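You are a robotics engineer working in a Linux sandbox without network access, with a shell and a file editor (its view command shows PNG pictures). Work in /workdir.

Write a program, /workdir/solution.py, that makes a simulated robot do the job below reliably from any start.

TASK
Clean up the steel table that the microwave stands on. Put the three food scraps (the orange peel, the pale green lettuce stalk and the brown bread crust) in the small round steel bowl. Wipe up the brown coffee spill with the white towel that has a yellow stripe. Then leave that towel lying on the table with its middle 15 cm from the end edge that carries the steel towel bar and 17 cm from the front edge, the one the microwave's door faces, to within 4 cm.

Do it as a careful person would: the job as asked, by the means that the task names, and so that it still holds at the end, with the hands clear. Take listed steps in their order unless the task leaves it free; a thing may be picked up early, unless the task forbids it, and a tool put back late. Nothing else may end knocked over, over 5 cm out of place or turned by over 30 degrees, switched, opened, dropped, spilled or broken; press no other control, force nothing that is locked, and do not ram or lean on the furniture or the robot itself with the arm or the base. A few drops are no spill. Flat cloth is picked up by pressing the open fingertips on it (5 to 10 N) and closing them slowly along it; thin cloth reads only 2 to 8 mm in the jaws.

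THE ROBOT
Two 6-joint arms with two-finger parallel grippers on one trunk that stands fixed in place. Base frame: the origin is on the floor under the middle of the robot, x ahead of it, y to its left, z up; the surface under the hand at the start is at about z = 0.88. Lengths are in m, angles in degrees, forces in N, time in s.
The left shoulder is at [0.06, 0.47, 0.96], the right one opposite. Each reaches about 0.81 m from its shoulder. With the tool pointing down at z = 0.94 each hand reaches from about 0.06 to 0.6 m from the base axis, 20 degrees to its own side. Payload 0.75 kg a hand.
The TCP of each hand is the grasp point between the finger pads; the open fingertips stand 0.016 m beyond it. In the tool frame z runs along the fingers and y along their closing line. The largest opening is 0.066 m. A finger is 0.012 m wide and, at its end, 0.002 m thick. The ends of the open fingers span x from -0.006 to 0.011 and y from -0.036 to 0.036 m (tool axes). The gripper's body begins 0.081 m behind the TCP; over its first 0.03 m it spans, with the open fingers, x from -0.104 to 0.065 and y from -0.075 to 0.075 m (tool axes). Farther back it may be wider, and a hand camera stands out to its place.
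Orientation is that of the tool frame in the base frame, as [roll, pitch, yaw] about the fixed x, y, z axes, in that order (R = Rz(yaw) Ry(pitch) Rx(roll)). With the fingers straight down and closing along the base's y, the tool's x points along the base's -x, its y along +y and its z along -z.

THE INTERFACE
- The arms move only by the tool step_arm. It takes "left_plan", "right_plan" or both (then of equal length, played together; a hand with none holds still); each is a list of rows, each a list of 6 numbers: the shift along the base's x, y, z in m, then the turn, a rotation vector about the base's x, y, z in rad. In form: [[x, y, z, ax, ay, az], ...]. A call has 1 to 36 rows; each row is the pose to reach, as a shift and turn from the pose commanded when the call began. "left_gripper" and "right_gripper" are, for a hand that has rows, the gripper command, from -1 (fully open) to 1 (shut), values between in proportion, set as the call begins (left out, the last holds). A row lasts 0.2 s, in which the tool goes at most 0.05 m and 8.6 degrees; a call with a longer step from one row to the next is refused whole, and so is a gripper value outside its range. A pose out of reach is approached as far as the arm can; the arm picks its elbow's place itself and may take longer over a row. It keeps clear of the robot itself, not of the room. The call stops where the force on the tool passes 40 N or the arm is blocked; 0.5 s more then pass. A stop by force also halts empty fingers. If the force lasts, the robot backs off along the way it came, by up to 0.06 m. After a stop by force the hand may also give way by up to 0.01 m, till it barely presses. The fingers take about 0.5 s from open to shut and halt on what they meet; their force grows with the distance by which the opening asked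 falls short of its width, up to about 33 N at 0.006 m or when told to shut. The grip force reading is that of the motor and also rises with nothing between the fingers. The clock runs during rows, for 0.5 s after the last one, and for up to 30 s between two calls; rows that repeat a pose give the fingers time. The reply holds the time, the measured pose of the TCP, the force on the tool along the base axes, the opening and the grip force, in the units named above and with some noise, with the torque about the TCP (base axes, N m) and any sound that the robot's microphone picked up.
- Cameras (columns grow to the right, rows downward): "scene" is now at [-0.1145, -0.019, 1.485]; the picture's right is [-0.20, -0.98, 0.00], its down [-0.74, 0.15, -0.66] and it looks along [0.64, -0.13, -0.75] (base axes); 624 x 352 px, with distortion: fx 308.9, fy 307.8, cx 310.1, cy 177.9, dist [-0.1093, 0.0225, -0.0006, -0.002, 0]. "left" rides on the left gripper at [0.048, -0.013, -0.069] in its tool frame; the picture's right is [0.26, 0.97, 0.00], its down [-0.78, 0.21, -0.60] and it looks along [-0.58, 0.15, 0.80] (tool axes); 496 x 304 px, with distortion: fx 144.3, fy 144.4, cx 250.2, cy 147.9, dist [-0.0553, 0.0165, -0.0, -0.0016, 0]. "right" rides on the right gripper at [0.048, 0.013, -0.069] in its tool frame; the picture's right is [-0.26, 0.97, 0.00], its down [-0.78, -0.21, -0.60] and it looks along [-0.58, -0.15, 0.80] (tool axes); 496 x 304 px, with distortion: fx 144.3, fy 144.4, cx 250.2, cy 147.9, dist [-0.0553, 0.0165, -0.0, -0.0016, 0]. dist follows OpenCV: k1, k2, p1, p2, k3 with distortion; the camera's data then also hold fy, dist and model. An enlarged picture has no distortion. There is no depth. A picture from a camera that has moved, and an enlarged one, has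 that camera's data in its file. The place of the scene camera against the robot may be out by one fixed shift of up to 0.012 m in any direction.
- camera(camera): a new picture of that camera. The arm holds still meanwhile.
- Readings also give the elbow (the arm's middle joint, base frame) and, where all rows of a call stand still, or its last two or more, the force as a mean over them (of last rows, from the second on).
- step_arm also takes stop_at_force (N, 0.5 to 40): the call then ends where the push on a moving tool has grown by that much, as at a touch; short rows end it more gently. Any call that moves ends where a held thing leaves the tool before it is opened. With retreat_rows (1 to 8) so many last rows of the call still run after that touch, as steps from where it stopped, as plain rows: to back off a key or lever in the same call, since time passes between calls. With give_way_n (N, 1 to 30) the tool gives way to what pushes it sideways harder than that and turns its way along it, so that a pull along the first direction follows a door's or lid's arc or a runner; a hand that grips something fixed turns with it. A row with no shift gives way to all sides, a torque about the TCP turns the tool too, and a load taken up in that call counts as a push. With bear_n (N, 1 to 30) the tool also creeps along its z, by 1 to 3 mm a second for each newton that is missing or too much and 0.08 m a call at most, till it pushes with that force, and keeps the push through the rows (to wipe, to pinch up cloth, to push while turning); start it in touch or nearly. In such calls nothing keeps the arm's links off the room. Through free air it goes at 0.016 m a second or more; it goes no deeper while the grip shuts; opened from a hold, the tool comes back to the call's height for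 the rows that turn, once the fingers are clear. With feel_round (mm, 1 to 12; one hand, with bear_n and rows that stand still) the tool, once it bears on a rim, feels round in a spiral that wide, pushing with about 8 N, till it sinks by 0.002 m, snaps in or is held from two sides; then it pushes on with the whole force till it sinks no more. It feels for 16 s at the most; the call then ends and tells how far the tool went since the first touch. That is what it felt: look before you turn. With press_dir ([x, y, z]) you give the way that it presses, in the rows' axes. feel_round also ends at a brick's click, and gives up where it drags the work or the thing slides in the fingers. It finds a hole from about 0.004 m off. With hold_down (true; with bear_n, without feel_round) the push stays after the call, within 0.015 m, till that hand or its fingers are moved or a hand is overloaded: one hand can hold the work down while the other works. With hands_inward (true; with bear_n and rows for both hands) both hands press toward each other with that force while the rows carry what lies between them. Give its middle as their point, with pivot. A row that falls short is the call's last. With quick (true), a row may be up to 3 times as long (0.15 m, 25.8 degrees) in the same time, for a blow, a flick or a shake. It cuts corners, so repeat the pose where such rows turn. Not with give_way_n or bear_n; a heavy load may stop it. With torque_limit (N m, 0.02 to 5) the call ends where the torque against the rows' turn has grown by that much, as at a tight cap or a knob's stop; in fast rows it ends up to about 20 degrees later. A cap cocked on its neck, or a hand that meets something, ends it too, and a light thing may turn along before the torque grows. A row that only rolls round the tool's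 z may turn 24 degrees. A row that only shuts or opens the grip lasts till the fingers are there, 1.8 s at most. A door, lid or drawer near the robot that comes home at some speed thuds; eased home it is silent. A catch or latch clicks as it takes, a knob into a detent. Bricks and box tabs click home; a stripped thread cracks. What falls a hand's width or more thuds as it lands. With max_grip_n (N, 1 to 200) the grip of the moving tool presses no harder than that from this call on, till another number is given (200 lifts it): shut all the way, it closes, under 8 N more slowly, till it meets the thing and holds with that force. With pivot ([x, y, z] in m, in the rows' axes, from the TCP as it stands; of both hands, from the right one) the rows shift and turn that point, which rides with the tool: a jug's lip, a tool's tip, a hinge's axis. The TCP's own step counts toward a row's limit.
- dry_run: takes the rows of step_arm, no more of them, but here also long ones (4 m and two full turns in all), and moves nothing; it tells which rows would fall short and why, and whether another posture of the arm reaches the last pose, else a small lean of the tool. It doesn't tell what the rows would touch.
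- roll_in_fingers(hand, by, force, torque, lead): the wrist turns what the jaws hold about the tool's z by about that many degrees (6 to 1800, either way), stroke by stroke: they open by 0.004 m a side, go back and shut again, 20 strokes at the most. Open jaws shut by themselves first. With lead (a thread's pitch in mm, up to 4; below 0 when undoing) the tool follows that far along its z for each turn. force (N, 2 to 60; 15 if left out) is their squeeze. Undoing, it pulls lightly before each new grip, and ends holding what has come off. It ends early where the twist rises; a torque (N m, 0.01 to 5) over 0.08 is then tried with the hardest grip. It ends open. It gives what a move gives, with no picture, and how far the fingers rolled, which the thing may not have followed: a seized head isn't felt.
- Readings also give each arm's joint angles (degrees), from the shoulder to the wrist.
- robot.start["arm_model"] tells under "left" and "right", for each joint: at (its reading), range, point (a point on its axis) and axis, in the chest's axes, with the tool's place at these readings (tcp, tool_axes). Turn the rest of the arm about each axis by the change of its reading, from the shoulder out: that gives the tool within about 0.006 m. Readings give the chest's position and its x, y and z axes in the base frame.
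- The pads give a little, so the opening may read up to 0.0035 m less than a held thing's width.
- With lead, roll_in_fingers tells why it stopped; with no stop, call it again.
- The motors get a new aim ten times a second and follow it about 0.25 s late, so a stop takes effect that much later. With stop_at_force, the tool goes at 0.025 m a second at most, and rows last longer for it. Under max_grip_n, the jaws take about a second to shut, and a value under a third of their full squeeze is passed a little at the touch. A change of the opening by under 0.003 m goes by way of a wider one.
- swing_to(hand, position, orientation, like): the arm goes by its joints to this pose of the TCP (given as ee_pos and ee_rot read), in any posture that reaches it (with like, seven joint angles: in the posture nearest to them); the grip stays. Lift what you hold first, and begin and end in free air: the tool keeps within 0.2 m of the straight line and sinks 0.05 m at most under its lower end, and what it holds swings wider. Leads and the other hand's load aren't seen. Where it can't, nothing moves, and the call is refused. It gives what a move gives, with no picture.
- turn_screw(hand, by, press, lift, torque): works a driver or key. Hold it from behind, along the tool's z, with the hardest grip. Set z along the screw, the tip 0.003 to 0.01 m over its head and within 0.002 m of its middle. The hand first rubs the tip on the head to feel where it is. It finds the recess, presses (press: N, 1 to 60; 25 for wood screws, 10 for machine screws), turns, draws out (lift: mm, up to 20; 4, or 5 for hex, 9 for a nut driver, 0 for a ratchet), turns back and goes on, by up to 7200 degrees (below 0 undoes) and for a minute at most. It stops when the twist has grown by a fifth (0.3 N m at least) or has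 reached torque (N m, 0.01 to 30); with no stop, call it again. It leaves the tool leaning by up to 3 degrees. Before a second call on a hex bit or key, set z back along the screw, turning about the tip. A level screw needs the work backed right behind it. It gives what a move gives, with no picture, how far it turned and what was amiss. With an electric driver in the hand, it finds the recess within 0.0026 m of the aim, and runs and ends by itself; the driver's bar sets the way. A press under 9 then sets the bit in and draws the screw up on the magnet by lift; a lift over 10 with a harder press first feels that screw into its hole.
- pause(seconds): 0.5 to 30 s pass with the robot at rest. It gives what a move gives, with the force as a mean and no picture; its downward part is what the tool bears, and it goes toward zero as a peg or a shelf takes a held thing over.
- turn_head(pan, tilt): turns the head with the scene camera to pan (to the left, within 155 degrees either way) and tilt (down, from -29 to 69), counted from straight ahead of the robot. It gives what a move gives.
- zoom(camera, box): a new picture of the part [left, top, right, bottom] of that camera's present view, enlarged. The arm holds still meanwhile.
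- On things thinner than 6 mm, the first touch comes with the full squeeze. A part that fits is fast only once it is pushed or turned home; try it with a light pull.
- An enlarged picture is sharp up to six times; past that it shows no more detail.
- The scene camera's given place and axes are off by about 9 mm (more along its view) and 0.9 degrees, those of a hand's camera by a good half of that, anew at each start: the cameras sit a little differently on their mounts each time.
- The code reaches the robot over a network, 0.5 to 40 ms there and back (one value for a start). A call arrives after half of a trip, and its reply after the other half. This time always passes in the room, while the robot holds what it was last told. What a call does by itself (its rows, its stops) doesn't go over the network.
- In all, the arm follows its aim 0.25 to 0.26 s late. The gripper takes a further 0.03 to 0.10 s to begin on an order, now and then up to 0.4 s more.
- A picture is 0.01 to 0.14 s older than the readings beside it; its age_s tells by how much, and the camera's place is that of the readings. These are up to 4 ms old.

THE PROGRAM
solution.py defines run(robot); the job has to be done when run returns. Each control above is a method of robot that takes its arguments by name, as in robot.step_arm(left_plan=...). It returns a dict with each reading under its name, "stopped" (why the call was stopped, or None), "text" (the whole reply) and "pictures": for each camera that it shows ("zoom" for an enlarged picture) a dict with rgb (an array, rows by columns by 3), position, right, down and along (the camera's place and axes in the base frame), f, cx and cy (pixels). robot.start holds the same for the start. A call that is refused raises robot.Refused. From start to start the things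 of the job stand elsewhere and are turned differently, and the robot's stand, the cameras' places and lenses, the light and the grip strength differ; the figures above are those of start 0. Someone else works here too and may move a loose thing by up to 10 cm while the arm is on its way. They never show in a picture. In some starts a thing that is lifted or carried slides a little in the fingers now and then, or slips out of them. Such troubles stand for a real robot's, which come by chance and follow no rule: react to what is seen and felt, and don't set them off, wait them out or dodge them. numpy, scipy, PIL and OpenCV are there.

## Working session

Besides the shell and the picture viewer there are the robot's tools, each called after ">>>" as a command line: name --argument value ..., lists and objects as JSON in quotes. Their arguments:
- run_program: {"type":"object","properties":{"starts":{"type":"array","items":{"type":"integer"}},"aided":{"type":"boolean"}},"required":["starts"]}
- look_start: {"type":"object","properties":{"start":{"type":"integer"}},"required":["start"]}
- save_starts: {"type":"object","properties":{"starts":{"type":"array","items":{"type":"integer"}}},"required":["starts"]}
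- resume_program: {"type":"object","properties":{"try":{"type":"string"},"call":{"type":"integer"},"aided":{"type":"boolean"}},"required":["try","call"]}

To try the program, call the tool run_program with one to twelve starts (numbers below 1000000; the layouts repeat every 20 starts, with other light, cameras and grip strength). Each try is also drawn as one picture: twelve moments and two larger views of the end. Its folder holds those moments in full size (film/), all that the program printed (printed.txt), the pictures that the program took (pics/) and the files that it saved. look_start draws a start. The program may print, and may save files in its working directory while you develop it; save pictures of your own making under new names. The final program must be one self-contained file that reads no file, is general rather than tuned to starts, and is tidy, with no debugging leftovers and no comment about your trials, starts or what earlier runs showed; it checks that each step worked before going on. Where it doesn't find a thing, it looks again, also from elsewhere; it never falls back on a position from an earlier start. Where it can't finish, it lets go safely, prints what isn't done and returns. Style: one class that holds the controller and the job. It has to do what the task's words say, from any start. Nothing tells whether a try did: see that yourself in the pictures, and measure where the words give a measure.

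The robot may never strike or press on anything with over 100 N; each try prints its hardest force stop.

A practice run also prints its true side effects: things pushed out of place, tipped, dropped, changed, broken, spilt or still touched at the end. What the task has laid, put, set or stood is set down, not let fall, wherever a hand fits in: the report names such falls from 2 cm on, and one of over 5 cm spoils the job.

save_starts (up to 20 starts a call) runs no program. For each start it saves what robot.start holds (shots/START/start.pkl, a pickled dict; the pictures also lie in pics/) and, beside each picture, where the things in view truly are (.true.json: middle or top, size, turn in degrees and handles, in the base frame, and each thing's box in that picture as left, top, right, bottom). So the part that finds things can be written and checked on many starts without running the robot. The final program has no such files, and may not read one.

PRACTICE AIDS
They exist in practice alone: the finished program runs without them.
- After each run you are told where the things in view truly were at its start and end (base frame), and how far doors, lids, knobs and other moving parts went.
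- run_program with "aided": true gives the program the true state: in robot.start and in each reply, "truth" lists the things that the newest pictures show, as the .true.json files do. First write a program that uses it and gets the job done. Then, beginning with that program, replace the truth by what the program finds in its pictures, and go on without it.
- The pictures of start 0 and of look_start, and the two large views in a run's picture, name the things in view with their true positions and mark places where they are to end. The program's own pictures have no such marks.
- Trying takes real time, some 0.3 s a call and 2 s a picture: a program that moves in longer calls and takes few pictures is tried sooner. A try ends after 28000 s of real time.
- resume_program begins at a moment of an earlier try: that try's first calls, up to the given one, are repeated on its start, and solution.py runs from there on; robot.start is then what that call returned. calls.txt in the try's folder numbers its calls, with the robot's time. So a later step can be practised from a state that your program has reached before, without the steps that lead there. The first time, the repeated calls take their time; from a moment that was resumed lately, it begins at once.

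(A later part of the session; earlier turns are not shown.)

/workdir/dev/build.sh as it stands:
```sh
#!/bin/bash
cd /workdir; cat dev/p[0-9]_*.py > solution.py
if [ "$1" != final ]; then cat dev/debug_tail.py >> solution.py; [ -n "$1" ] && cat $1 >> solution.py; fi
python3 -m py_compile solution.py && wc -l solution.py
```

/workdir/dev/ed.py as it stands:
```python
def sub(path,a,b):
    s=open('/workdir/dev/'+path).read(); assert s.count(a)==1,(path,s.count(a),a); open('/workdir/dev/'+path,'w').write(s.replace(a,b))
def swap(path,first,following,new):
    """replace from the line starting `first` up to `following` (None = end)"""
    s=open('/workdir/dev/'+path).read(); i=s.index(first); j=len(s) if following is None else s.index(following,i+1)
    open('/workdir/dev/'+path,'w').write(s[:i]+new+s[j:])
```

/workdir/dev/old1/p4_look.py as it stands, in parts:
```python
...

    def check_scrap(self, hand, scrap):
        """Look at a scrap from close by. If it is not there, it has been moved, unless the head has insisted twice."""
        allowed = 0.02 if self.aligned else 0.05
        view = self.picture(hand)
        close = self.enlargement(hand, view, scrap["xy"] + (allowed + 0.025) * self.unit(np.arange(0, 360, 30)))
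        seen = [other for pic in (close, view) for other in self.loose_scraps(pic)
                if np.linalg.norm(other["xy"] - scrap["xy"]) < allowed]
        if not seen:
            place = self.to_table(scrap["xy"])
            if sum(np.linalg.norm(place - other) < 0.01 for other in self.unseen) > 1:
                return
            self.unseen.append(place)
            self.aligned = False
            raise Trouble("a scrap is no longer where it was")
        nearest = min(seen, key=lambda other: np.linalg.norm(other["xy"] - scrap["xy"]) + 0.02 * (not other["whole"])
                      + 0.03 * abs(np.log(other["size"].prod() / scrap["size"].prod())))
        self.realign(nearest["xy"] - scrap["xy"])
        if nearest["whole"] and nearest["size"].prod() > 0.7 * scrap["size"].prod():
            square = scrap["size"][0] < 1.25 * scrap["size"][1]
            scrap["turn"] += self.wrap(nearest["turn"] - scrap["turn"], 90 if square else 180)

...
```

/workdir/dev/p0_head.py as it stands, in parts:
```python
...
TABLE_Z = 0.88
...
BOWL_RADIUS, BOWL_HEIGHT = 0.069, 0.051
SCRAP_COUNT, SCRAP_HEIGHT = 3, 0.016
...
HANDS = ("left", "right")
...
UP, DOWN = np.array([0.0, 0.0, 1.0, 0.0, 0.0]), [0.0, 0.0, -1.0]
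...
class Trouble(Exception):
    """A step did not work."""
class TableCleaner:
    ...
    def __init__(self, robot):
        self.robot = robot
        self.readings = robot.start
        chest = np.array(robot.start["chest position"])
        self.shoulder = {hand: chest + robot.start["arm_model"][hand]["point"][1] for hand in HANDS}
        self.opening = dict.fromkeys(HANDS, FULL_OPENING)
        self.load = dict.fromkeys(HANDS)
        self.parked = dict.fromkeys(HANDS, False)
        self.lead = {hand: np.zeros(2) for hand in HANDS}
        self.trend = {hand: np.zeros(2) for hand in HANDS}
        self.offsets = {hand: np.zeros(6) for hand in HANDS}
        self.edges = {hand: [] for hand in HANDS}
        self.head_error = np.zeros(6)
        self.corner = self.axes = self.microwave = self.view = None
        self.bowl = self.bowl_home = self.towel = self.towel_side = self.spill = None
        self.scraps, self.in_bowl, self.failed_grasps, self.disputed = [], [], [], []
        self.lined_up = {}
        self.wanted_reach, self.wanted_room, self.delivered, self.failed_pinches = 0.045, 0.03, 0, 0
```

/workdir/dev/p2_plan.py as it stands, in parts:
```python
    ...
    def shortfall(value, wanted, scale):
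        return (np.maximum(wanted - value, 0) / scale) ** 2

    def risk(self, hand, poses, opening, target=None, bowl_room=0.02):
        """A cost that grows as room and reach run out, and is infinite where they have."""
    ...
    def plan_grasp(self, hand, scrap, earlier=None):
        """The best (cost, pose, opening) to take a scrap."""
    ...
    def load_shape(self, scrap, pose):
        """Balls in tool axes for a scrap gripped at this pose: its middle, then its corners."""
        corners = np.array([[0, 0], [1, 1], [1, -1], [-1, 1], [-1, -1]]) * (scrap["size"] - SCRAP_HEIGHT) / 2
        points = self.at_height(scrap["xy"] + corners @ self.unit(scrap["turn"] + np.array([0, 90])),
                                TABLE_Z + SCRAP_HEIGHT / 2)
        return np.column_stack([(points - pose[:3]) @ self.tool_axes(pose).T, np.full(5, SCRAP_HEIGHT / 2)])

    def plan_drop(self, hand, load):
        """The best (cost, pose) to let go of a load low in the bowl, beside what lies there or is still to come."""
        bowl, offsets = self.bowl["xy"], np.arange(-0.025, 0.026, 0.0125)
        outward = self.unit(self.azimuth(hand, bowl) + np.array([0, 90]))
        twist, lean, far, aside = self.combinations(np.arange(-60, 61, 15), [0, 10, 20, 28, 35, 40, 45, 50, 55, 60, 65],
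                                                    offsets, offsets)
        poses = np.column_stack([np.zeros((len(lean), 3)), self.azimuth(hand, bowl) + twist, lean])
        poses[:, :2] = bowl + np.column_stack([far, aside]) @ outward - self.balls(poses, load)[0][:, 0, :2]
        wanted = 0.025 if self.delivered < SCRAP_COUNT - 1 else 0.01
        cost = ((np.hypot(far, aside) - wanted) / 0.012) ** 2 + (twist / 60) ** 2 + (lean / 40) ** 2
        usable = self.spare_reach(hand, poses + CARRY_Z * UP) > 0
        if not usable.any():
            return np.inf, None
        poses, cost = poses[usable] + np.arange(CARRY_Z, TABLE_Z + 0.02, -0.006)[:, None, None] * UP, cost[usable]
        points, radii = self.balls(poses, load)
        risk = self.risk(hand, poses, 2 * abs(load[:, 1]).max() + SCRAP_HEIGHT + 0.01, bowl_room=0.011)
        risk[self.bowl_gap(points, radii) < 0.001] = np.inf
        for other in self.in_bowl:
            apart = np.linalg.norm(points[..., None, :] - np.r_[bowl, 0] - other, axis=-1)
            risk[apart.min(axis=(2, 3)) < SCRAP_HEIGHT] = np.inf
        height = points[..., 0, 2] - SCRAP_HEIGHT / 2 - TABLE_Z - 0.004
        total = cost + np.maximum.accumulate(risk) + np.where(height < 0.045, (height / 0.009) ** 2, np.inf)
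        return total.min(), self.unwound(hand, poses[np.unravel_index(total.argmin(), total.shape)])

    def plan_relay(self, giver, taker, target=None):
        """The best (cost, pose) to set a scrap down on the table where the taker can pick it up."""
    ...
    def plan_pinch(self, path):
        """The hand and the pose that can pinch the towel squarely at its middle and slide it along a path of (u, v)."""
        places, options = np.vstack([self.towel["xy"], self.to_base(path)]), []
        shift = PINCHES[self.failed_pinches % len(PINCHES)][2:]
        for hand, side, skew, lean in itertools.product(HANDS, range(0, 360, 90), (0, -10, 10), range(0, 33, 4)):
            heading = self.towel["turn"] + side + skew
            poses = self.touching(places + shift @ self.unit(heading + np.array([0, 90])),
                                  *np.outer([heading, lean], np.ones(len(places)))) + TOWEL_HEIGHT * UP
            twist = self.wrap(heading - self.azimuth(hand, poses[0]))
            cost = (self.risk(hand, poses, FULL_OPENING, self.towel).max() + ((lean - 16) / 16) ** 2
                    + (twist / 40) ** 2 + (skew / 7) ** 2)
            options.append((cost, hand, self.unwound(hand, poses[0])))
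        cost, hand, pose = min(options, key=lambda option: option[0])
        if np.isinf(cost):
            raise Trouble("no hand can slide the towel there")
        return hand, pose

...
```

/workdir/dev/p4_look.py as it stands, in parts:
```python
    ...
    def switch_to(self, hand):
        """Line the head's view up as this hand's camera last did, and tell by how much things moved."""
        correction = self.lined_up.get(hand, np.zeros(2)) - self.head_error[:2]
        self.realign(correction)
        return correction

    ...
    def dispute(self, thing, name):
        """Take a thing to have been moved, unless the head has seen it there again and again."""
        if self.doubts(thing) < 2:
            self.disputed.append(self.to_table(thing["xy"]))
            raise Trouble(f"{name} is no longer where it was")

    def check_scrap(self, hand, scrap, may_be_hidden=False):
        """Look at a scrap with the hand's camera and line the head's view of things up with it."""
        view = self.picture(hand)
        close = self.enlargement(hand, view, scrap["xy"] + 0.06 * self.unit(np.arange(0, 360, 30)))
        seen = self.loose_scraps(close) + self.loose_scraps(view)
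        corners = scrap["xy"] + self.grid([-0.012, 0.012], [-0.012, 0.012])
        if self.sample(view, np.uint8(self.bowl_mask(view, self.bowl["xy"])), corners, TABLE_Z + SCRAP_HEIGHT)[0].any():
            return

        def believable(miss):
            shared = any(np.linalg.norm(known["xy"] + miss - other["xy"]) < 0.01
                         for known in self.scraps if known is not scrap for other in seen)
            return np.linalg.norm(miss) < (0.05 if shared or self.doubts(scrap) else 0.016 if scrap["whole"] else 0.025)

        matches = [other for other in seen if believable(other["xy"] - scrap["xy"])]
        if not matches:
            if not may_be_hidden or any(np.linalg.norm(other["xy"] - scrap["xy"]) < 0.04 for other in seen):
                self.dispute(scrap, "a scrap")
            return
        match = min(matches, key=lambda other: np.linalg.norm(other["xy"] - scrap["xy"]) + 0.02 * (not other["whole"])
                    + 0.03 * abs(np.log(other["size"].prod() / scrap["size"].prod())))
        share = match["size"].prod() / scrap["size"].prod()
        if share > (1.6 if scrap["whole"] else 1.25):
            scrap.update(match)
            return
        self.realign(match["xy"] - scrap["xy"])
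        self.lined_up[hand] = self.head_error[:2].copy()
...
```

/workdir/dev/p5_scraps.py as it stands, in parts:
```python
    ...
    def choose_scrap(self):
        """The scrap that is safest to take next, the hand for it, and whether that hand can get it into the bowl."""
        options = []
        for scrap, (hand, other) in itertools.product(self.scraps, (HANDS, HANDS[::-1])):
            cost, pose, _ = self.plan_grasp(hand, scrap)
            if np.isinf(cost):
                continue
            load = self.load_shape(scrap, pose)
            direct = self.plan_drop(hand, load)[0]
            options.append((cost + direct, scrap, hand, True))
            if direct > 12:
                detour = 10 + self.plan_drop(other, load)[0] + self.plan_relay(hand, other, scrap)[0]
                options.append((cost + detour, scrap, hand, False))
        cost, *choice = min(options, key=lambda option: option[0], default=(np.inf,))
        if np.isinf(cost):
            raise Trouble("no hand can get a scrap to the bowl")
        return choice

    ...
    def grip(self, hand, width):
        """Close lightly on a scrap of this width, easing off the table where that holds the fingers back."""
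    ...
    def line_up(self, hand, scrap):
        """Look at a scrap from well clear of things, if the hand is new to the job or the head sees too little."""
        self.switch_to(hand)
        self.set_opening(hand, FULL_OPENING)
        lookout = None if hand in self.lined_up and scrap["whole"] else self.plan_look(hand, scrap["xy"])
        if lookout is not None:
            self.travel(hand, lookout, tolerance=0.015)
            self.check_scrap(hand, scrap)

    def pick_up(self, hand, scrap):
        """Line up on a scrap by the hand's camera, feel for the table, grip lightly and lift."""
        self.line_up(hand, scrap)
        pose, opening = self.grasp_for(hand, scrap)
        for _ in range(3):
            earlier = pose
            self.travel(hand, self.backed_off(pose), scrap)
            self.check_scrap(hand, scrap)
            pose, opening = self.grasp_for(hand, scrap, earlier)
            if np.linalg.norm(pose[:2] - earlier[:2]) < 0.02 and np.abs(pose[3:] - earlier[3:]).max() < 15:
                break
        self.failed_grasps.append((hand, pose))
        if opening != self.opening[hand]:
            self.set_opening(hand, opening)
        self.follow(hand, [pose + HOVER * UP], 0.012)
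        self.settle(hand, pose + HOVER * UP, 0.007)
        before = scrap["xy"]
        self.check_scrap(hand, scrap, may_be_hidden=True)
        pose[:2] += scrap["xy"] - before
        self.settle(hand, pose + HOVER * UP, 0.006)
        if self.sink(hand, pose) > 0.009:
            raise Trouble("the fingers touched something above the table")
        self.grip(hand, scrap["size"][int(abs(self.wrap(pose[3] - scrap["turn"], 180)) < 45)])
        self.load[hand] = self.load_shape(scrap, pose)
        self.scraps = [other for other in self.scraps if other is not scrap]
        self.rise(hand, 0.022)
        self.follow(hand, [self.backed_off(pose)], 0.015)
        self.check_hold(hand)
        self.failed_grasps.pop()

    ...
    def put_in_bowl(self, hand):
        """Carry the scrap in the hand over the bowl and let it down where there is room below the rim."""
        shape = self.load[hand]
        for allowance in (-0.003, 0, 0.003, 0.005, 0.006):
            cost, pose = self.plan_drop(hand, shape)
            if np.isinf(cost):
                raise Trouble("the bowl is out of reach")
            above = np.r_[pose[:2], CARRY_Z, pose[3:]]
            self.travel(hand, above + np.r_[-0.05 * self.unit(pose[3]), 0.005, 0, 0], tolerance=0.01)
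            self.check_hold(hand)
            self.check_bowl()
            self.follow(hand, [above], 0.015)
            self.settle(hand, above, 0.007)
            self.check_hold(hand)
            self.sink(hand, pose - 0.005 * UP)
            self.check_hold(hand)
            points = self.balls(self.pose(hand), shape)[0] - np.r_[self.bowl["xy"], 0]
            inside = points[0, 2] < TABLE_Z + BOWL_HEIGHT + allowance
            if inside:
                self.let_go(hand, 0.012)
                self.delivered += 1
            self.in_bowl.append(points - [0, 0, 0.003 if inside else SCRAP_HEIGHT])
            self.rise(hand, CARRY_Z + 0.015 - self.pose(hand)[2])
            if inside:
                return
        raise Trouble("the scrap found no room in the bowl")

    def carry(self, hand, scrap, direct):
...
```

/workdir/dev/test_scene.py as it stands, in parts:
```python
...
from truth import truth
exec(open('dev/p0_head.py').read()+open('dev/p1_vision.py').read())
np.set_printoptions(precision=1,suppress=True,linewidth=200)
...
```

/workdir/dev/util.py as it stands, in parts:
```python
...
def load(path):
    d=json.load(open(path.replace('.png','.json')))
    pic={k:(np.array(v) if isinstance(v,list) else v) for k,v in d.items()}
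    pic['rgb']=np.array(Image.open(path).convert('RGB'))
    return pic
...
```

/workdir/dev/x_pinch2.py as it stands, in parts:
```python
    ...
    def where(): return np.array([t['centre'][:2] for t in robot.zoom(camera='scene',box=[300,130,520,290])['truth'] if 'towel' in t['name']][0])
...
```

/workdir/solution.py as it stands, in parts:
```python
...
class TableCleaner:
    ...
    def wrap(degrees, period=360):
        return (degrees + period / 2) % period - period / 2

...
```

```bash
cd /workdir && cp -r dev /tmp/dev_bak_036 && python3 - <<'EOF'
import sys
sys.path.insert(0,'dev')
from ed import sub
sub('p4_look.py','def check_scrap(self, hand, scrap, may_be_hidden=False):','def check_scrap(self, hand, scrap):')
sub('p4_look.py','''            if not may_be_hidden or any(np.linalg.norm(other["xy"] - scrap["xy"]) < 0.04 for other in seen):
                self.dispute(scrap, "a scrap")
''','''            self.dispute(scrap, "a scrap")
''')
sub('p5_scraps.py','self.check_scrap(hand, scrap, may_be_hidden=True)','self.check_scrap(hand, scrap)')

sub('p5_scraps.py','''        self.grip(hand, scrap["size"][int(abs(self.wrap(pose[3] - scrap["turn"], 180)) < 45)])
        self.load[hand] = self.load_shape(scrap, pose)
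''','''        touch_height = self.pose(hand)[2]
        self.grip(hand, scrap["size"][int(abs(self.wrap(pose[3] - scrap["turn"], 180)) < 45)])
        self.load[hand] = self.load_shape(scrap, pose + (self.pose(hand)[2] - touch_height) * UP)
''')

sub('p2_plan.py','''            apart = np.linalg.norm(points[..., None, :] - np.r_[bowl, 0] - other, axis=-1)
            risk[apart.min(axis=(2, 3)) < SCRAP_HEIGHT] = np.inf
''','''            apart = np.linalg.norm(points[..., None, :] - np.r_[bowl, 0] - other, axis=-1).min(axis=(2, 3))
            risk += 15 * (apart < SCRAP_HEIGHT) + self.shortfall(apart, SCRAP_HEIGHT, 0.003)
''')
sub('p2_plan.py','''        total = cost + np.maximum.accumulate(risk) + np.where(height < 0.045, (height / 0.009) ** 2, np.inf)
''','''        total = (cost + np.maximum.accumulate(risk) + np.where(height < 0.045, (height / 0.009) ** 2, np.inf)
                 + 10 * self.failed_drops[hand])
''')
sub('p0_head.py','''        self.lined_up = {}
''','''        self.lined_up, self.failed_drops = {}, dict.fromkeys(HANDS, 0)
''')
sub('p5_scraps.py','''            if np.isinf(cost):
                raise Trouble("the bowl is out of reach")
''','''            if np.isinf(cost):
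                break
''')
sub('p5_scraps.py','''        raise Trouble("the scrap found no room in the bowl")
''','''        self.failed_drops[hand] += 1
        raise Trouble(f"the {hand} hand found no room for the scrap in the bowl")
''')
sub('p5_scraps.py','''            inside = points[0, 2] < TABLE_Z + BOWL_HEIGHT + allowance
''','''            inside = (points[0, 2] + points[:, 2].min()) / 2 < TABLE_Z + BOWL_HEIGHT + allowance
''')
sub('p5_scraps.py','''        for allowance in (-0.003, 0, 0.003, 0.005, 0.006):
''','''        for allowance in (-0.005, -0.001, 0.002, 0.004, 0.005):
''')
sub('p5_scraps.py','''            cost, pose, _ = self.plan_grasp(hand, scrap)
            if np.isinf(cost):
                continue
''','''            self.switch_to(hand)
            cost, pose, _ = self.plan_grasp(hand, scrap)
            if np.isinf(cost):
                continue
''')
sub('p5_scraps.py','''                detour = 10 + self.plan_drop(other, load)[0] + self.plan_relay(hand, other, scrap)[0]
                options.append((cost + detour, scrap, hand, False))
''','''                detour = 10 + self.plan_relay(hand, other, scrap)[0]
                self.switch_to(other)
                options.append((cost + detour + self.plan_drop(other, load)[0], scrap, hand, False))
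''')
EOF
dev/build.sh; awk 'length>120' dev/p[0-9]_*.py; sed -n '/def choose_scrap/,/return choice/p' solution.py
```

```text
1548 solution.py
    def choose_scrap(self):
        """The scrap that is safest to take next, the hand for it, and whether that hand can get it into the bowl."""
        options = []
        for scrap, (hand, other) in itertools.product(self.scraps, (HANDS, HANDS[::-1])):
            self.switch_to(hand)
            cost, pose, _ = self.plan_grasp(hand, scrap)
            if np.isinf(cost):
                continue
            load = self.load_shape(scrap, pose)
            direct = self.plan_drop(hand, load)[0]
            options.append((cost + direct, scrap, hand, True))
            if direct > 12:
                detour = 10 + self.plan_relay(hand, other, scrap)[0]
                self.switch_to(other)
                options.append((cost + detour + self.plan_drop(other, load)[0], scrap, hand, False))
        cost, *choice = min(options, key=lambda option: option[0], default=(np.inf,))
        if np.isinf(cost):
            raise Trouble("no hand can get a scrap to the bowl")
        return choice
```

```bash
cd /workdir && python3 - <<'EOF'
import re,glob,os,numpy as np
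out=[]
for r in sorted(sum((glob.glob(f'runs/{a}_start*') for a in ['027','028','029','030','033','036']),[])):
    if not os.path.exists(r+'/log.txt'): continue
    L=open(r+'/log.txt').read().split('\n'); cur=[]; ab=False
    for l in L:
        if l.startswith('ABOVE'): ab=True
        if l.startswith('sink [') and ab: a=eval(l[5:l.index('->')]); cur.append((a[1][2],round(float(l.split('->')[1])*1e3))); ab=False
        if l.startswith('put_in_bowl'):
            if len(cur)>1: print(r[5:],cur)
            cur=[]
EOF
```

```text
027_start202 [(0.916, 21), (0.916, 20)]
027_start214 [(0.916, 26), (0.916, 24)]
028_start303 [(0.91, 30), (0.91, 18)]
028_start304 [(0.922, 24), (0.922, 24), (0.934, 5)]
028_start305 [(0.934, 4), (0.934, 15)]
028_start305 [(0.934, 8), (0.934, 4), (0.934, 4), (0.934, 4), (0.934, 4)]
028_start305 [(0.934, 4), (0.934, 4), (0.934, 4), (0.934, 4), (0.934, 4)]
028_start305 [(0.94, 2), (0.94, -1), (0.94, -3)]
028_start306 [(0.916, 38), (0.922, 23)]
028_start307 [(0.922, 12), (0.928, 0)]
028_start317 [(0.916, 20), (0.934, 6), (0.94, -4)]
030_start505 [(0.922, 16), (0.922, 4)]
030_start506 [(0.916, 38), (0.916, 25)]
030_start507 [(0.928, 9), (0.934, 4), (0.934, 3)]
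030_start509 [(0.91, 28), (0.91, 26)]
033_start512 [(0.91, 29), (0.922, 6)]
033_start515 [(0.94, 2), (0.94, 3), (0.94, 3)]
033_start517 [(0.928, 12), (0.934, 1)]
033_start519 [(0.91, 32), (0.916, 21)]
033_start530 [(0.928, 12), (0.928, 13)]
036_start615 [(0.916, 26), (0.928, 17), (0.934, 8), (0.934, 1)]
036_start619 [(0.91, 39), (0.928, 11)]
```

```bash
cd /workdir; ls; cat dev/build.sh; cat dev/p5_scraps.py
```

```text
__pycache__
dev
pics
runs
shots
solution.py
start0
view
#!/bin/bash
cd /workdir; cat dev/p[0-9]_*.py > solution.py
if [ "$1" != final ]; then cat dev/debug_tail.py >> solution.py; [ -n "$1" ] && cat $1 >> solution.py; fi
python3 -m py_compile solution.py && wc -l solution.py

    # ------------------------------------------------------------------ the scraps

    def choose_scrap(self):
        """The scrap that is safest to take next, the hand for it, and whether that hand can get it into the bowl."""
        options = []
        for scrap, (hand, other) in itertools.product(self.scraps, (HANDS, HANDS[::-1])):
            self.switch_to(hand)
            cost, pose, _ = self.plan_grasp(hand, scrap)
            if np.isinf(cost):
                continue
            load = self.load_shape(scrap, pose)
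            direct = self.plan_drop(hand, load)[0]
            options.append((cost + direct, scrap, hand, True))
            if direct > 12:
                detour = 10 + self.plan_relay(hand, other, scrap)[0]
                self.switch_to(other)
                options.append((cost + detour + self.plan_drop(other, load)[0], scrap, hand, False))
        cost, *choice = min(options, key=lambda option: option[0], default=(np.inf,))
        if np.isinf(cost):
            raise Trouble("no hand can get a scrap to the bowl")
        return choice

    def holds(self, hand):
        return self.reading(hand, "grip_width") > 0.008 and self.reading(hand, "grip_force") > 1

    def grip(self, hand, width):
        """Close lightly on a scrap of this width, easing off the table where that holds the fingers back."""
        reach = np.linalg.norm(self.pose(hand)[:2] - self.shoulder[hand][:2])
        for allowed in (4, -2):
            push = np.clip(self.reading(hand, "contact_force")[2] - allowed, 0, 15)
            self.play(hand, np.array([[0, 0, push * YIELD * reach ** 2, 0, 0, 0]]))
            self.set_opening(hand, 0, rows=6, max_grip_n=LIGHT_GRIP)
            if self.reading(hand, "grip_width") < width + 0.003:
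                break
        if not self.holds(hand):
            raise Trouble("the fingers closed on nothing")
        self.opening[hand] = float(self.reading(hand, "grip_width"))

    def grasp_for(self, hand, scrap, earlier=None):
        _, pose, opening = self.plan_grasp(hand, scrap, earlier)
        if pose is None:
            raise Trouble("the scrap is out of reach")
        return pose, opening

    def line_up(self, hand, scrap):
        """Look at a scrap from well clear of things, if the hand is new to the job or the head sees too little."""
        self.switch_to(hand)
        self.set_opening(hand, FULL_OPENING)
        lookout = None if hand in self.lined_up and scrap["whole"] else self.plan_look(hand, scrap["xy"])
        if lookout is not None:
            self.travel(hand, lookout, tolerance=0.015)
            self.check_scrap(hand, scrap)

    def pick_up(self, hand, scrap):
        """Line up on a scrap by the hand's camera, feel for the table, grip lightly and lift."""
        self.line_up(hand, scrap)
        pose, opening = self.grasp_for(hand, scrap)
        for _ in range(3):
            earlier = pose
            self.travel(hand, self.backed_off(pose), scrap)
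            self.check_scrap(hand, scrap)
            pose, opening = self.grasp_for(hand, scrap, earlier)
            if np.linalg.norm(pose[:2] - earlier[:2]) < 0.02 and np.abs(pose[3:] - earlier[3:]).max() < 15:
                break
        self.failed_grasps.append((hand, pose))
        if opening != self.opening[hand]:
            self.set_opening(hand, opening)
        self.follow(hand, [pose + HOVER * UP], 0.012)
        self.settle(hand, pose + HOVER * UP, 0.007)
        before = scrap["xy"]
        self.check_scrap(hand, scrap)
        pose[:2] += scrap["xy"] - before
        self.settle(hand, pose + HOVER * UP, 0.006)
        if self.sink(hand, pose) > 0.009:
            raise Trouble("the fingers touched something above the table")
        touch_height = self.pose(hand)[2]
        self.grip(hand, scrap["size"][int(abs(self.wrap(pose[3] - scrap["turn"], 180)) < 45)])
        self.load[hand] = self.load_shape(scrap, pose + (self.pose(hand)[2] - touch_height) * UP)
        self.scraps = [other for other in self.scraps if other is not scrap]
        self.rise(hand, 0.022)
        self.follow(hand, [self.backed_off(pose)], 0.015)
        self.check_hold(hand)
        self.failed_grasps.pop()

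    def check_hold(self, hand):
        if not self.holds(hand):
            raise Trouble("the scrap slipped out of the fingers")

    def let_go(self, hand, room):
        self.set_opening(hand, self.reading(hand, "grip_width") + room, rows=3)
        self.load[hand] = None

    def set_down(self, hand, pose):
        """Lay the scrap in the hand on the table."""
        self.travel(hand, self.backed_off(pose))
        self.follow(hand, [pose + HOVER * UP], 0.015)
        self.check_hold(hand)
        self.sink(hand, pose)
        self.let_go(hand, 0.02)
        self.rise(hand, 0.025)
        self.follow(hand, [self.backed_off(pose)], 0.02)

    def put_in_bowl(self, hand):
        """Carry the scrap in the hand over the bowl and let it down where there is room below the rim."""
        shape = self.load[hand]
        for allowance in (-0.005, -0.001, 0.002, 0.004, 0.005):
            cost, pose = self.plan_drop(hand, shape)
            if np.isinf(cost):
                break
            above = np.r_[pose[:2], CARRY_Z, pose[3:]]
            self.travel(hand, above + np.r_[-0.05 * self.unit(pose[3]), 0.005, 0, 0], tolerance=0.01)
            self.check_hold(hand)
            self.check_bowl()
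            self.follow(hand, [above], 0.015)
            self.settle(hand, above, 0.007)
            self.check_hold(hand)
            self.sink(hand, pose - 0.005 * UP)
            self.check_hold(hand)
            points = self.balls(self.pose(hand), shape)[0] - np.r_[self.bowl["xy"], 0]
            inside = (points[0, 2] + points[:, 2].min()) / 2 < TABLE_Z + BOWL_HEIGHT + allowance
            if inside:
                self.let_go(hand, 0.012)
                self.delivered += 1
            self.in_bowl.append(points - [0, 0, 0.003 if inside else SCRAP_HEIGHT])
            self.rise(hand, CARRY_Z + 0.015 - self.pose(hand)[2])
            if inside:
                return
        self.failed_drops[hand] += 1
        raise Trouble(f"the {hand} hand found no room for the scrap in the bowl")

    def carry(self, hand, scrap, direct):
        """Take a scrap to the bowl, or to where the other hand can reach it."""
        self.pick_up(hand, scrap)
        if direct:
            self.put_in_bowl(hand)
        else:
            self.set_down(hand, self.plan_relay(hand, HANDS[hand == "left"])[1])

    def slide_bowl(self, hand, shift):
        """Take the bowl by its rim and slide it this far."""
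        self.switch_to(hand)
        if self.scraps:
            self.line_up(hand, self.scraps[0])
        cost, pose = self.plan_rim_hold(hand, shift)
        if np.isinf(cost):
            raise Trouble("there is no room to slide the bowl")
        self.set_opening(hand, RIM_OPENING)
        self.travel(hand, pose + 0.05 * UP, tolerance=0.007)
        self.check_bowl()
        if self.bowl_home is None:
            self.bowl_home = self.to_table(self.bowl["xy"])
        if self.sink(hand, pose) > 0.008:
            raise Trouble("the fingers touched something above the rim")
        self.set_opening(hand, 0, rows=6, max_grip_n=LIGHT_GRIP)
        goal = self.pose(hand) + np.r_[shift, 0.003, 0, 0]
        try:
            self.follow(hand, [goal], 0.01)
            self.settle(hand, goal, 0.008)
        finally:
            self.bowl["xy"] = self.bowl["xy"] + shift
            self.set_opening(hand, RIM_OPENING, rows=4)
            self.rise(hand, 0.05)

    def clear_scraps(self):
        for _ in range(24):
            if not self.survey(lambda: self.bowl and (self.scraps or self.delivered >= SCRAP_COUNT)):
                raise Trouble("the bowl or a scrap was not found")
            if not self.scraps:
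                return
            room = self.plan_room()
            if room is not None:
                self.attempt(self.slide_bowl, *room)
            else:
                scrap, hand, direct = self.choose_scrap()
                self.attempt(self.carry, hand, scrap, direct)
        raise Trouble("a scrap is still on the table")

    def return_bowl(self):
        """Slide the bowl back if it had to make room."""
        if self.bowl_home is None:
            return
        for tolerance in (0.015, 0.02, 0.025, 0.03, 0.035):
            if not self.survey(lambda: self.bowl):
                raise Trouble("the bowl was not found")
            shift = self.to_base(self.bowl_home) - self.bowl["xy"]
            if np.linalg.norm(shift) < tolerance:
                return
            self.attempt(self.slide_bowl, min(HANDS, key=lambda hand: self.plan_rim_hold(hand, shift)[0]), shift)
        raise Trouble("the bowl could not be slid back")
```

```bash
cd /workdir; cat dev/p0_head.py; cat dev/p3_motion.py
```

```text
"""Clean the microwave's table: scraps into the bowl, wipe up the spill, lay the towel down."""
import itertools

import cv2
import numpy as np
from scipy.spatial.transform import Rotation

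# Places on the table are (u, v): u from the end edge with the towel bar, v from the front edge.
# A hand's pose is (x, y, z, heading, lean): the fingers lean toward the heading, in degrees,
# and close across it.
TABLE_Z = 0.88
TABLE_SIZE = (0.84, 0.76)
# The table's edges are rounded, so that its flat top, from which u and v count, ends a little inside them.
TOWEL_GOAL = np.array([0.15, 0.17]) - [0.008, 0.002]
TOWEL_SIZE = np.array([0.18, 0.152])
TOWEL_HEIGHT, STRIPE_TO_MIDDLE = 0.005, 0.069
BOWL_RADIUS, BOWL_HEIGHT = 0.069, 0.051
SCRAP_COUNT, SCRAP_HEIGHT = 3, 0.016
DISPLAY_Z = 1.11
# Body, handle and dial of the microwave: corners (u, v, z) of boxes, from its display.
MICROWAVE = np.array([[[-0.052, 0.0, 0.0], [0.44, 0.4, 1.18]],
                      [[0.074, -0.046, 0.94], [0.094, 0.0, 1.125]],
                      [[-0.022, -0.02, 1.015], [0.022, 0.0, 1.06]]])

HANDS = ("left", "right")
UPPER_ARM, FOREARM, WRIST_TO_TCP = 0.306, 0.3, 0.2
# Shoulder and elbow trail their aims, in degrees per metre of reach: by weight, and by friction.
SAG_FROM, SAG, FRICTION_LAG = np.array([0.35, 0.42]), np.array([1.3, 4.5]), np.array([1.9, 1.3])
# How far the hand yields to a newton from below, per square metre of reach.
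YIELD = 0.0067
# How far the joints' readings may be off, from the base to the wrist.
OFFSET_SPREAD = np.radians([0.7, 0.1, 0.1, 3.0, 3.0, 3.0])
FULL_OPENING, RIM_OPENING, LIGHT_GRIP = 0.066, 0.042, 15
# Ways to pinch the towel, one after the other: push in N, roll in degrees, shift along and across the heading.
PINCHES = ((8, 0, 0, 0), (10, 0, 0.012, 0.005), (10, 0, -0.01, -0.008), (10, -1.5, 0.012, -0.008),
           (10, 1.5, -0.01, 0.008))
UP, DOWN = np.array([0.0, 0.0, 1.0, 0.0, 0.0]), [0.0, 0.0, -1.0]
HOVER, CARRY_Z, SEARCH_Z, PARK_Z, PARK_RADIUS = 0.035, 0.975, 1.02, 1.17, 0.25
# Balls (x, y, z, radius) in tool axes that fill one shut finger and the gripper's body.
FINGER = np.array([[-0.004, 0.002, 0.014, 0.002], [0.009, 0.002, 0.014, 0.002],
                   [-0.003, 0.004, 0.0, 0.004], [0.007, 0.004, 0.0, 0.004],
                   [0.002, 0.008, -0.018, 0.008], [0.002, 0.011, -0.038, 0.011],
                   [0.002, 0.015, -0.06, 0.015]])
BODY = np.array([[x, y, -0.098, 0.019] for x in (-0.017, 0.017) for y in (-0.058, -0.02, 0.02, 0.058)]
                + [[0.054, 0.0, -0.078, 0.014], [-0.087, 0.0, -0.115, 0.03], [-0.05, 0.0, -0.13, 0.03],
                   [0.0, 0.0, -0.145, 0.04], [0.0, 0.0, -0.2, 0.04]])
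CAMERA_BALL = 8


class Trouble(Exception):
    """A step did not work."""


class TableCleaner:
    """Sees, plans, moves and does the job."""

    def __init__(self, robot):
        self.robot = robot
        self.readings = robot.start
        chest = np.array(robot.start["chest position"])
        self.shoulder = {hand: chest + robot.start["arm_model"][hand]["point"][1] for hand in HANDS}
        self.opening = dict.fromkeys(HANDS, FULL_OPENING)
        self.load = dict.fromkeys(HANDS)
        self.parked = dict.fromkeys(HANDS, False)
        self.lead = {hand: np.zeros(2) for hand in HANDS}
        self.trend = {hand: np.zeros(2) for hand in HANDS}
        self.offsets = {hand: np.zeros(6) for hand in HANDS}
        self.edges = {hand: [] for hand in HANDS}
        self.head_error = np.zeros(6)
        self.corner = self.axes = self.microwave = self.view = None
        self.bowl = self.bowl_home = self.towel = self.towel_side = self.spill = None
        self.scraps, self.in_bowl, self.failed_grasps, self.disputed = [], [], [], []
        self.lined_up, self.failed_drops = {}, dict.fromkeys(HANDS, 0)
        self.wanted_reach, self.wanted_room, self.delivered, self.failed_pinches = 0.045, 0.03, 0, 0


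    # ------------------------------------------------------------------ moving

    def reading(self, hand, name):
        return np.array(self.readings[f"{hand}_{name}"])

    def rotation(self, hand):
        return Rotation.from_euler("xyz", self.reading(hand, "ee_rot"), degrees=True)

    def misreading(self, hand, poses):
        """The shift and turn from where the tool is read to where it is."""
        return self.offsets[hand] @ self.jacobian(hand, poses)

    def pose(self, hand):
        error = np.zeros(6)
        for _ in range(3):
            _, across, fingers = (Rotation.from_rotvec(error[3:]) * self.rotation(hand)).as_matrix().T
            heading = self.bearing(across) - 90
            lean = np.degrees(np.arctan2(fingers[:2] @ self.unit(heading), -fingers[2]))
            pose = np.r_[self.reading(hand, "ee_pos") + error[:3], heading, lean]
            error = self.misreading(hand, pose)
        return self.unwound(hand, pose)

    def play(self, hand, rows, **options):
        """Run rows in as many calls as it takes, and tell why they were stopped, if they were."""
        places, turns = rows[:, :3], Rotation.from_rotvec(rows[:, 3:])
        place, turn = np.zeros(3), Rotation.identity()
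        for first in range(0, len(rows), 36):
            part = slice(first, first + 36)
            plan = np.column_stack([places[part] - place, (turns[part] * turn.inv()).as_rotvec()])
            try:
                self.readings = self.robot.step_arm(**{f"{hand}_plan": plan.tolist()}, **options)
            except self.robot.Refused as refusal:
                raise Trouble(f"a move was refused ({refusal})") from refusal
            if self.readings["stopped"] or "bear_n" in options:
                self.lead[hand], self.trend[hand] = np.zeros(2), np.zeros(2)
            if self.readings["stopped"]:
                return self.readings["stopped"]
            place, turn = places[part][-1], turns[part][-1]
        return None

    @staticmethod
    def in_steps(corners, stride):
        """Points along a line of corners, at most a stride and 6 degrees apart."""
        points = [corners[0]]
        for start, end in zip(corners, corners[1:]):
            count = max(np.linalg.norm((end - start)[:3]) / stride, np.linalg.norm((end - start)[3:]) / 6, 1)
            points.extend(np.linspace(start, end, int(np.ceil(count)) + 1)[1:])
        return np.array(points)

    def leads(self, hand, poses):
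        """Shifts and turns by which the aim runs ahead of the poses, for sag and friction in shoulder and elbow."""
        upper, fore = (np.arctan2(limb[:, 2], np.linalg.norm(limb[:, :2], axis=1))
                       for limb in self.limbs(hand, poses)[:2])
        reaches = np.linalg.norm(poses[1:, :2] - self.shoulder[hand][:2], axis=1)
        angles = [self.lead[hand]]
        for move, reach in zip(np.degrees(np.diff([upper, fore - upper])).T, reaches):
            self.trend[hand] = np.clip(self.trend[hand] + move / 0.7, -1, 1)
            wanted = SAG * (reach - SAG_FROM) + FRICTION_LAG * reach * self.trend[hand]
            limit = 0.6 if len(angles) > 1 else 2.2
            angles.append(angles[-1] + np.clip(wanted - angles[-1], -limit, limit))
        self.lead[hand] = angles[-1]
        leads = (np.radians(angles)[..., None] * self.jacobian(hand, poses)[:, 1:3]).sum(axis=1)
        return np.vstack([leads[1], leads[1:]]) - leads[0]

    def rows_for(self, hand, poses, led):
        aims = (self.leads(hand, poses) if led else 0) - self.misreading(hand, poses)
        frames = Rotation.from_matrix(self.tool_axes(poses).transpose(0, 2, 1))
        turns = Rotation.from_rotvec(aims[:, 3:]) * frames * self.rotation(hand).inv()
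        rows = np.hstack([poses[:, :3] + aims[:, :3] - self.reading(hand, "ee_pos"), turns.as_rotvec()])
        return np.vstack([rows[0] / 2, rows]) if np.linalg.norm(rows[0, 3:]) > 0.08 else rows

    def follow(self, hand, waypoints, stride=0.035, led=True, **options):
        """Move along waypoints, and go on more slowly where only the joints' friction has stopped the arm."""
        self.parked[hand] = False
        for slowdown in (1, 2, 2, 3, 3):
            poses = self.in_steps([self.pose(hand), *waypoints], stride / slowdown)
            stopped = self.play(hand, self.rows_for(hand, poses, led), **options)
            if not stopped:
                return
            self.check_stop(hand, stopped)
            waypoints = poses[np.linalg.norm((poses - self.pose(hand))[:, :3], axis=1).argmin() + 1:]
            if not len(waypoints):
                return
        raise Trouble(f"the {hand} hand is stopped again and again")

    def check_stop(self, hand, stopped):
        """Give up a move that was stopped, unless in free air a stretched arm's friction has read as a push."""
        if "left the tool" in stopped:
            self.load[hand] = None
            raise Trouble(f"what the {hand} hand held slipped out")
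        if self.microwave is not None:
            spare, gaps = self.spare_reach(hand, self.pose(hand)), self.gaps(hand, self.pose(hand), self.opening[hand])
            if spare < 0.09:
                self.wanted_reach = min(self.wanted_reach + 0.005, 0.07)
                if "force" in stopped and min(gaps["furniture"] - 0.015, gaps["table"], gaps["bowl"]) > 0:
                    return
            if gaps["furniture"] < self.wanted_room:
                self.wanted_room += 0.01
        raise Trouble(f"the {hand} hand was stopped ({stopped})")

    def shift(self, hand, by):
        """Move without turning."""
        self.follow(hand, [self.pose(hand) + np.r_[by, 0, 0]], 0.015)

    def settle(self, hand, goal, tolerance):
        """Make up for what the soft joints fall short by; the height matters least."""
        for _ in range(4):
            error = (goal - self.pose(hand))[:3]
            if np.linalg.norm(error * [1, 1, 0.5]) < tolerance:
                return
            self.shift(hand, error * min(0.85, 0.03 / np.linalg.norm(error)))
        if np.linalg.norm((goal - self.pose(hand))[:3]) > 0.02:
            raise Trouble(f"the {hand} hand does not get to its place")

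    def rest_pose(self, hand, azimuth):
        """Drawn in close to the shoulder and high, where the arm can swing freely."""
        return np.r_[self.shoulder[hand][:2] + PARK_RADIUS * self.unit(azimuth), PARK_Z, azimuth, 0]

    def swing(self, hand, start, end):
        return [self.rest_pose(hand, azimuth) for azimuth in np.linspace(start, end, int(abs(end - start) / 17) + 2)]

    def travel(self, hand, goal, target=None, tolerance=0.008):
        """Go to a pose over the table by a free way."""
        start, way = self.pose(hand), []
        if self.parked[hand]:
            way = self.swing(hand, self.azimuth(hand, start), self.azimuth(hand, goal))
            start = way[-1]
        self.follow(hand, way + self.plan_route(hand, start, goal, target), 0.035 if self.load[hand] is None else 0.025)
        self.settle(hand, goal, tolerance)

    def park(self, hand):
        """Draw the arm in and swing it outward, out of the scene camera's view."""
        if self.parked[hand]:
            return
        here = self.pose(hand)
        way = self.swing(hand, self.azimuth(hand, here), 70 if hand == "left" else -70)
        if self.microwave is not None and here[2] < PARK_Z - 0.08:
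            way = self.plan_route(hand, here, way[0]) + way[1:]
        self.follow(hand, way)
        self.parked[hand] = True

    def set_opening(self, hand, opening, rows=2, **options):
        self.opening[hand] = opening = float(np.clip(opening, 0, FULL_OPENING))
        options[f"{hand}_gripper"] = 1 - 2 * opening / FULL_OPENING
        return self.play(hand, np.zeros((rows, 6)), **options)

    def sink(self, hand, pose):
        """Creep down to a pose, or until something bears the hand; tell the height that is left."""
        idle = 0
        for _ in range(25):
            error = (pose - self.pose(hand))[:3]
            if -error[2] < 0.002 or idle >= 9:
                break
            rows = np.zeros((int(np.clip(-error[2] / 0.003, 3, 5)), 6))
            if -error[2] > 0.017 and not idle:
                rows[:, :2] = np.clip(0.7 * error[:2], -0.003, 0.003)
            stopped = self.play(hand, rows, bear_n=3, press_dir=DOWN)
            if stopped:
                self.check_stop(hand, stopped)
            elif (pose - self.pose(hand))[2] - error[2] < 0.0012:
                idle += len(rows)
            else:
                idle = 0
        return self.pose(hand)[2] - pose[2]

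    def rise(self, hand, height):
        """Go straight up by about this much."""
        goal = self.pose(hand)[2] + height
        for _ in range(3):
            short = goal - self.pose(hand)[2]
            if short < 0.006:
                return
            self.shift(hand, [0, 0, short + 0.003])
```

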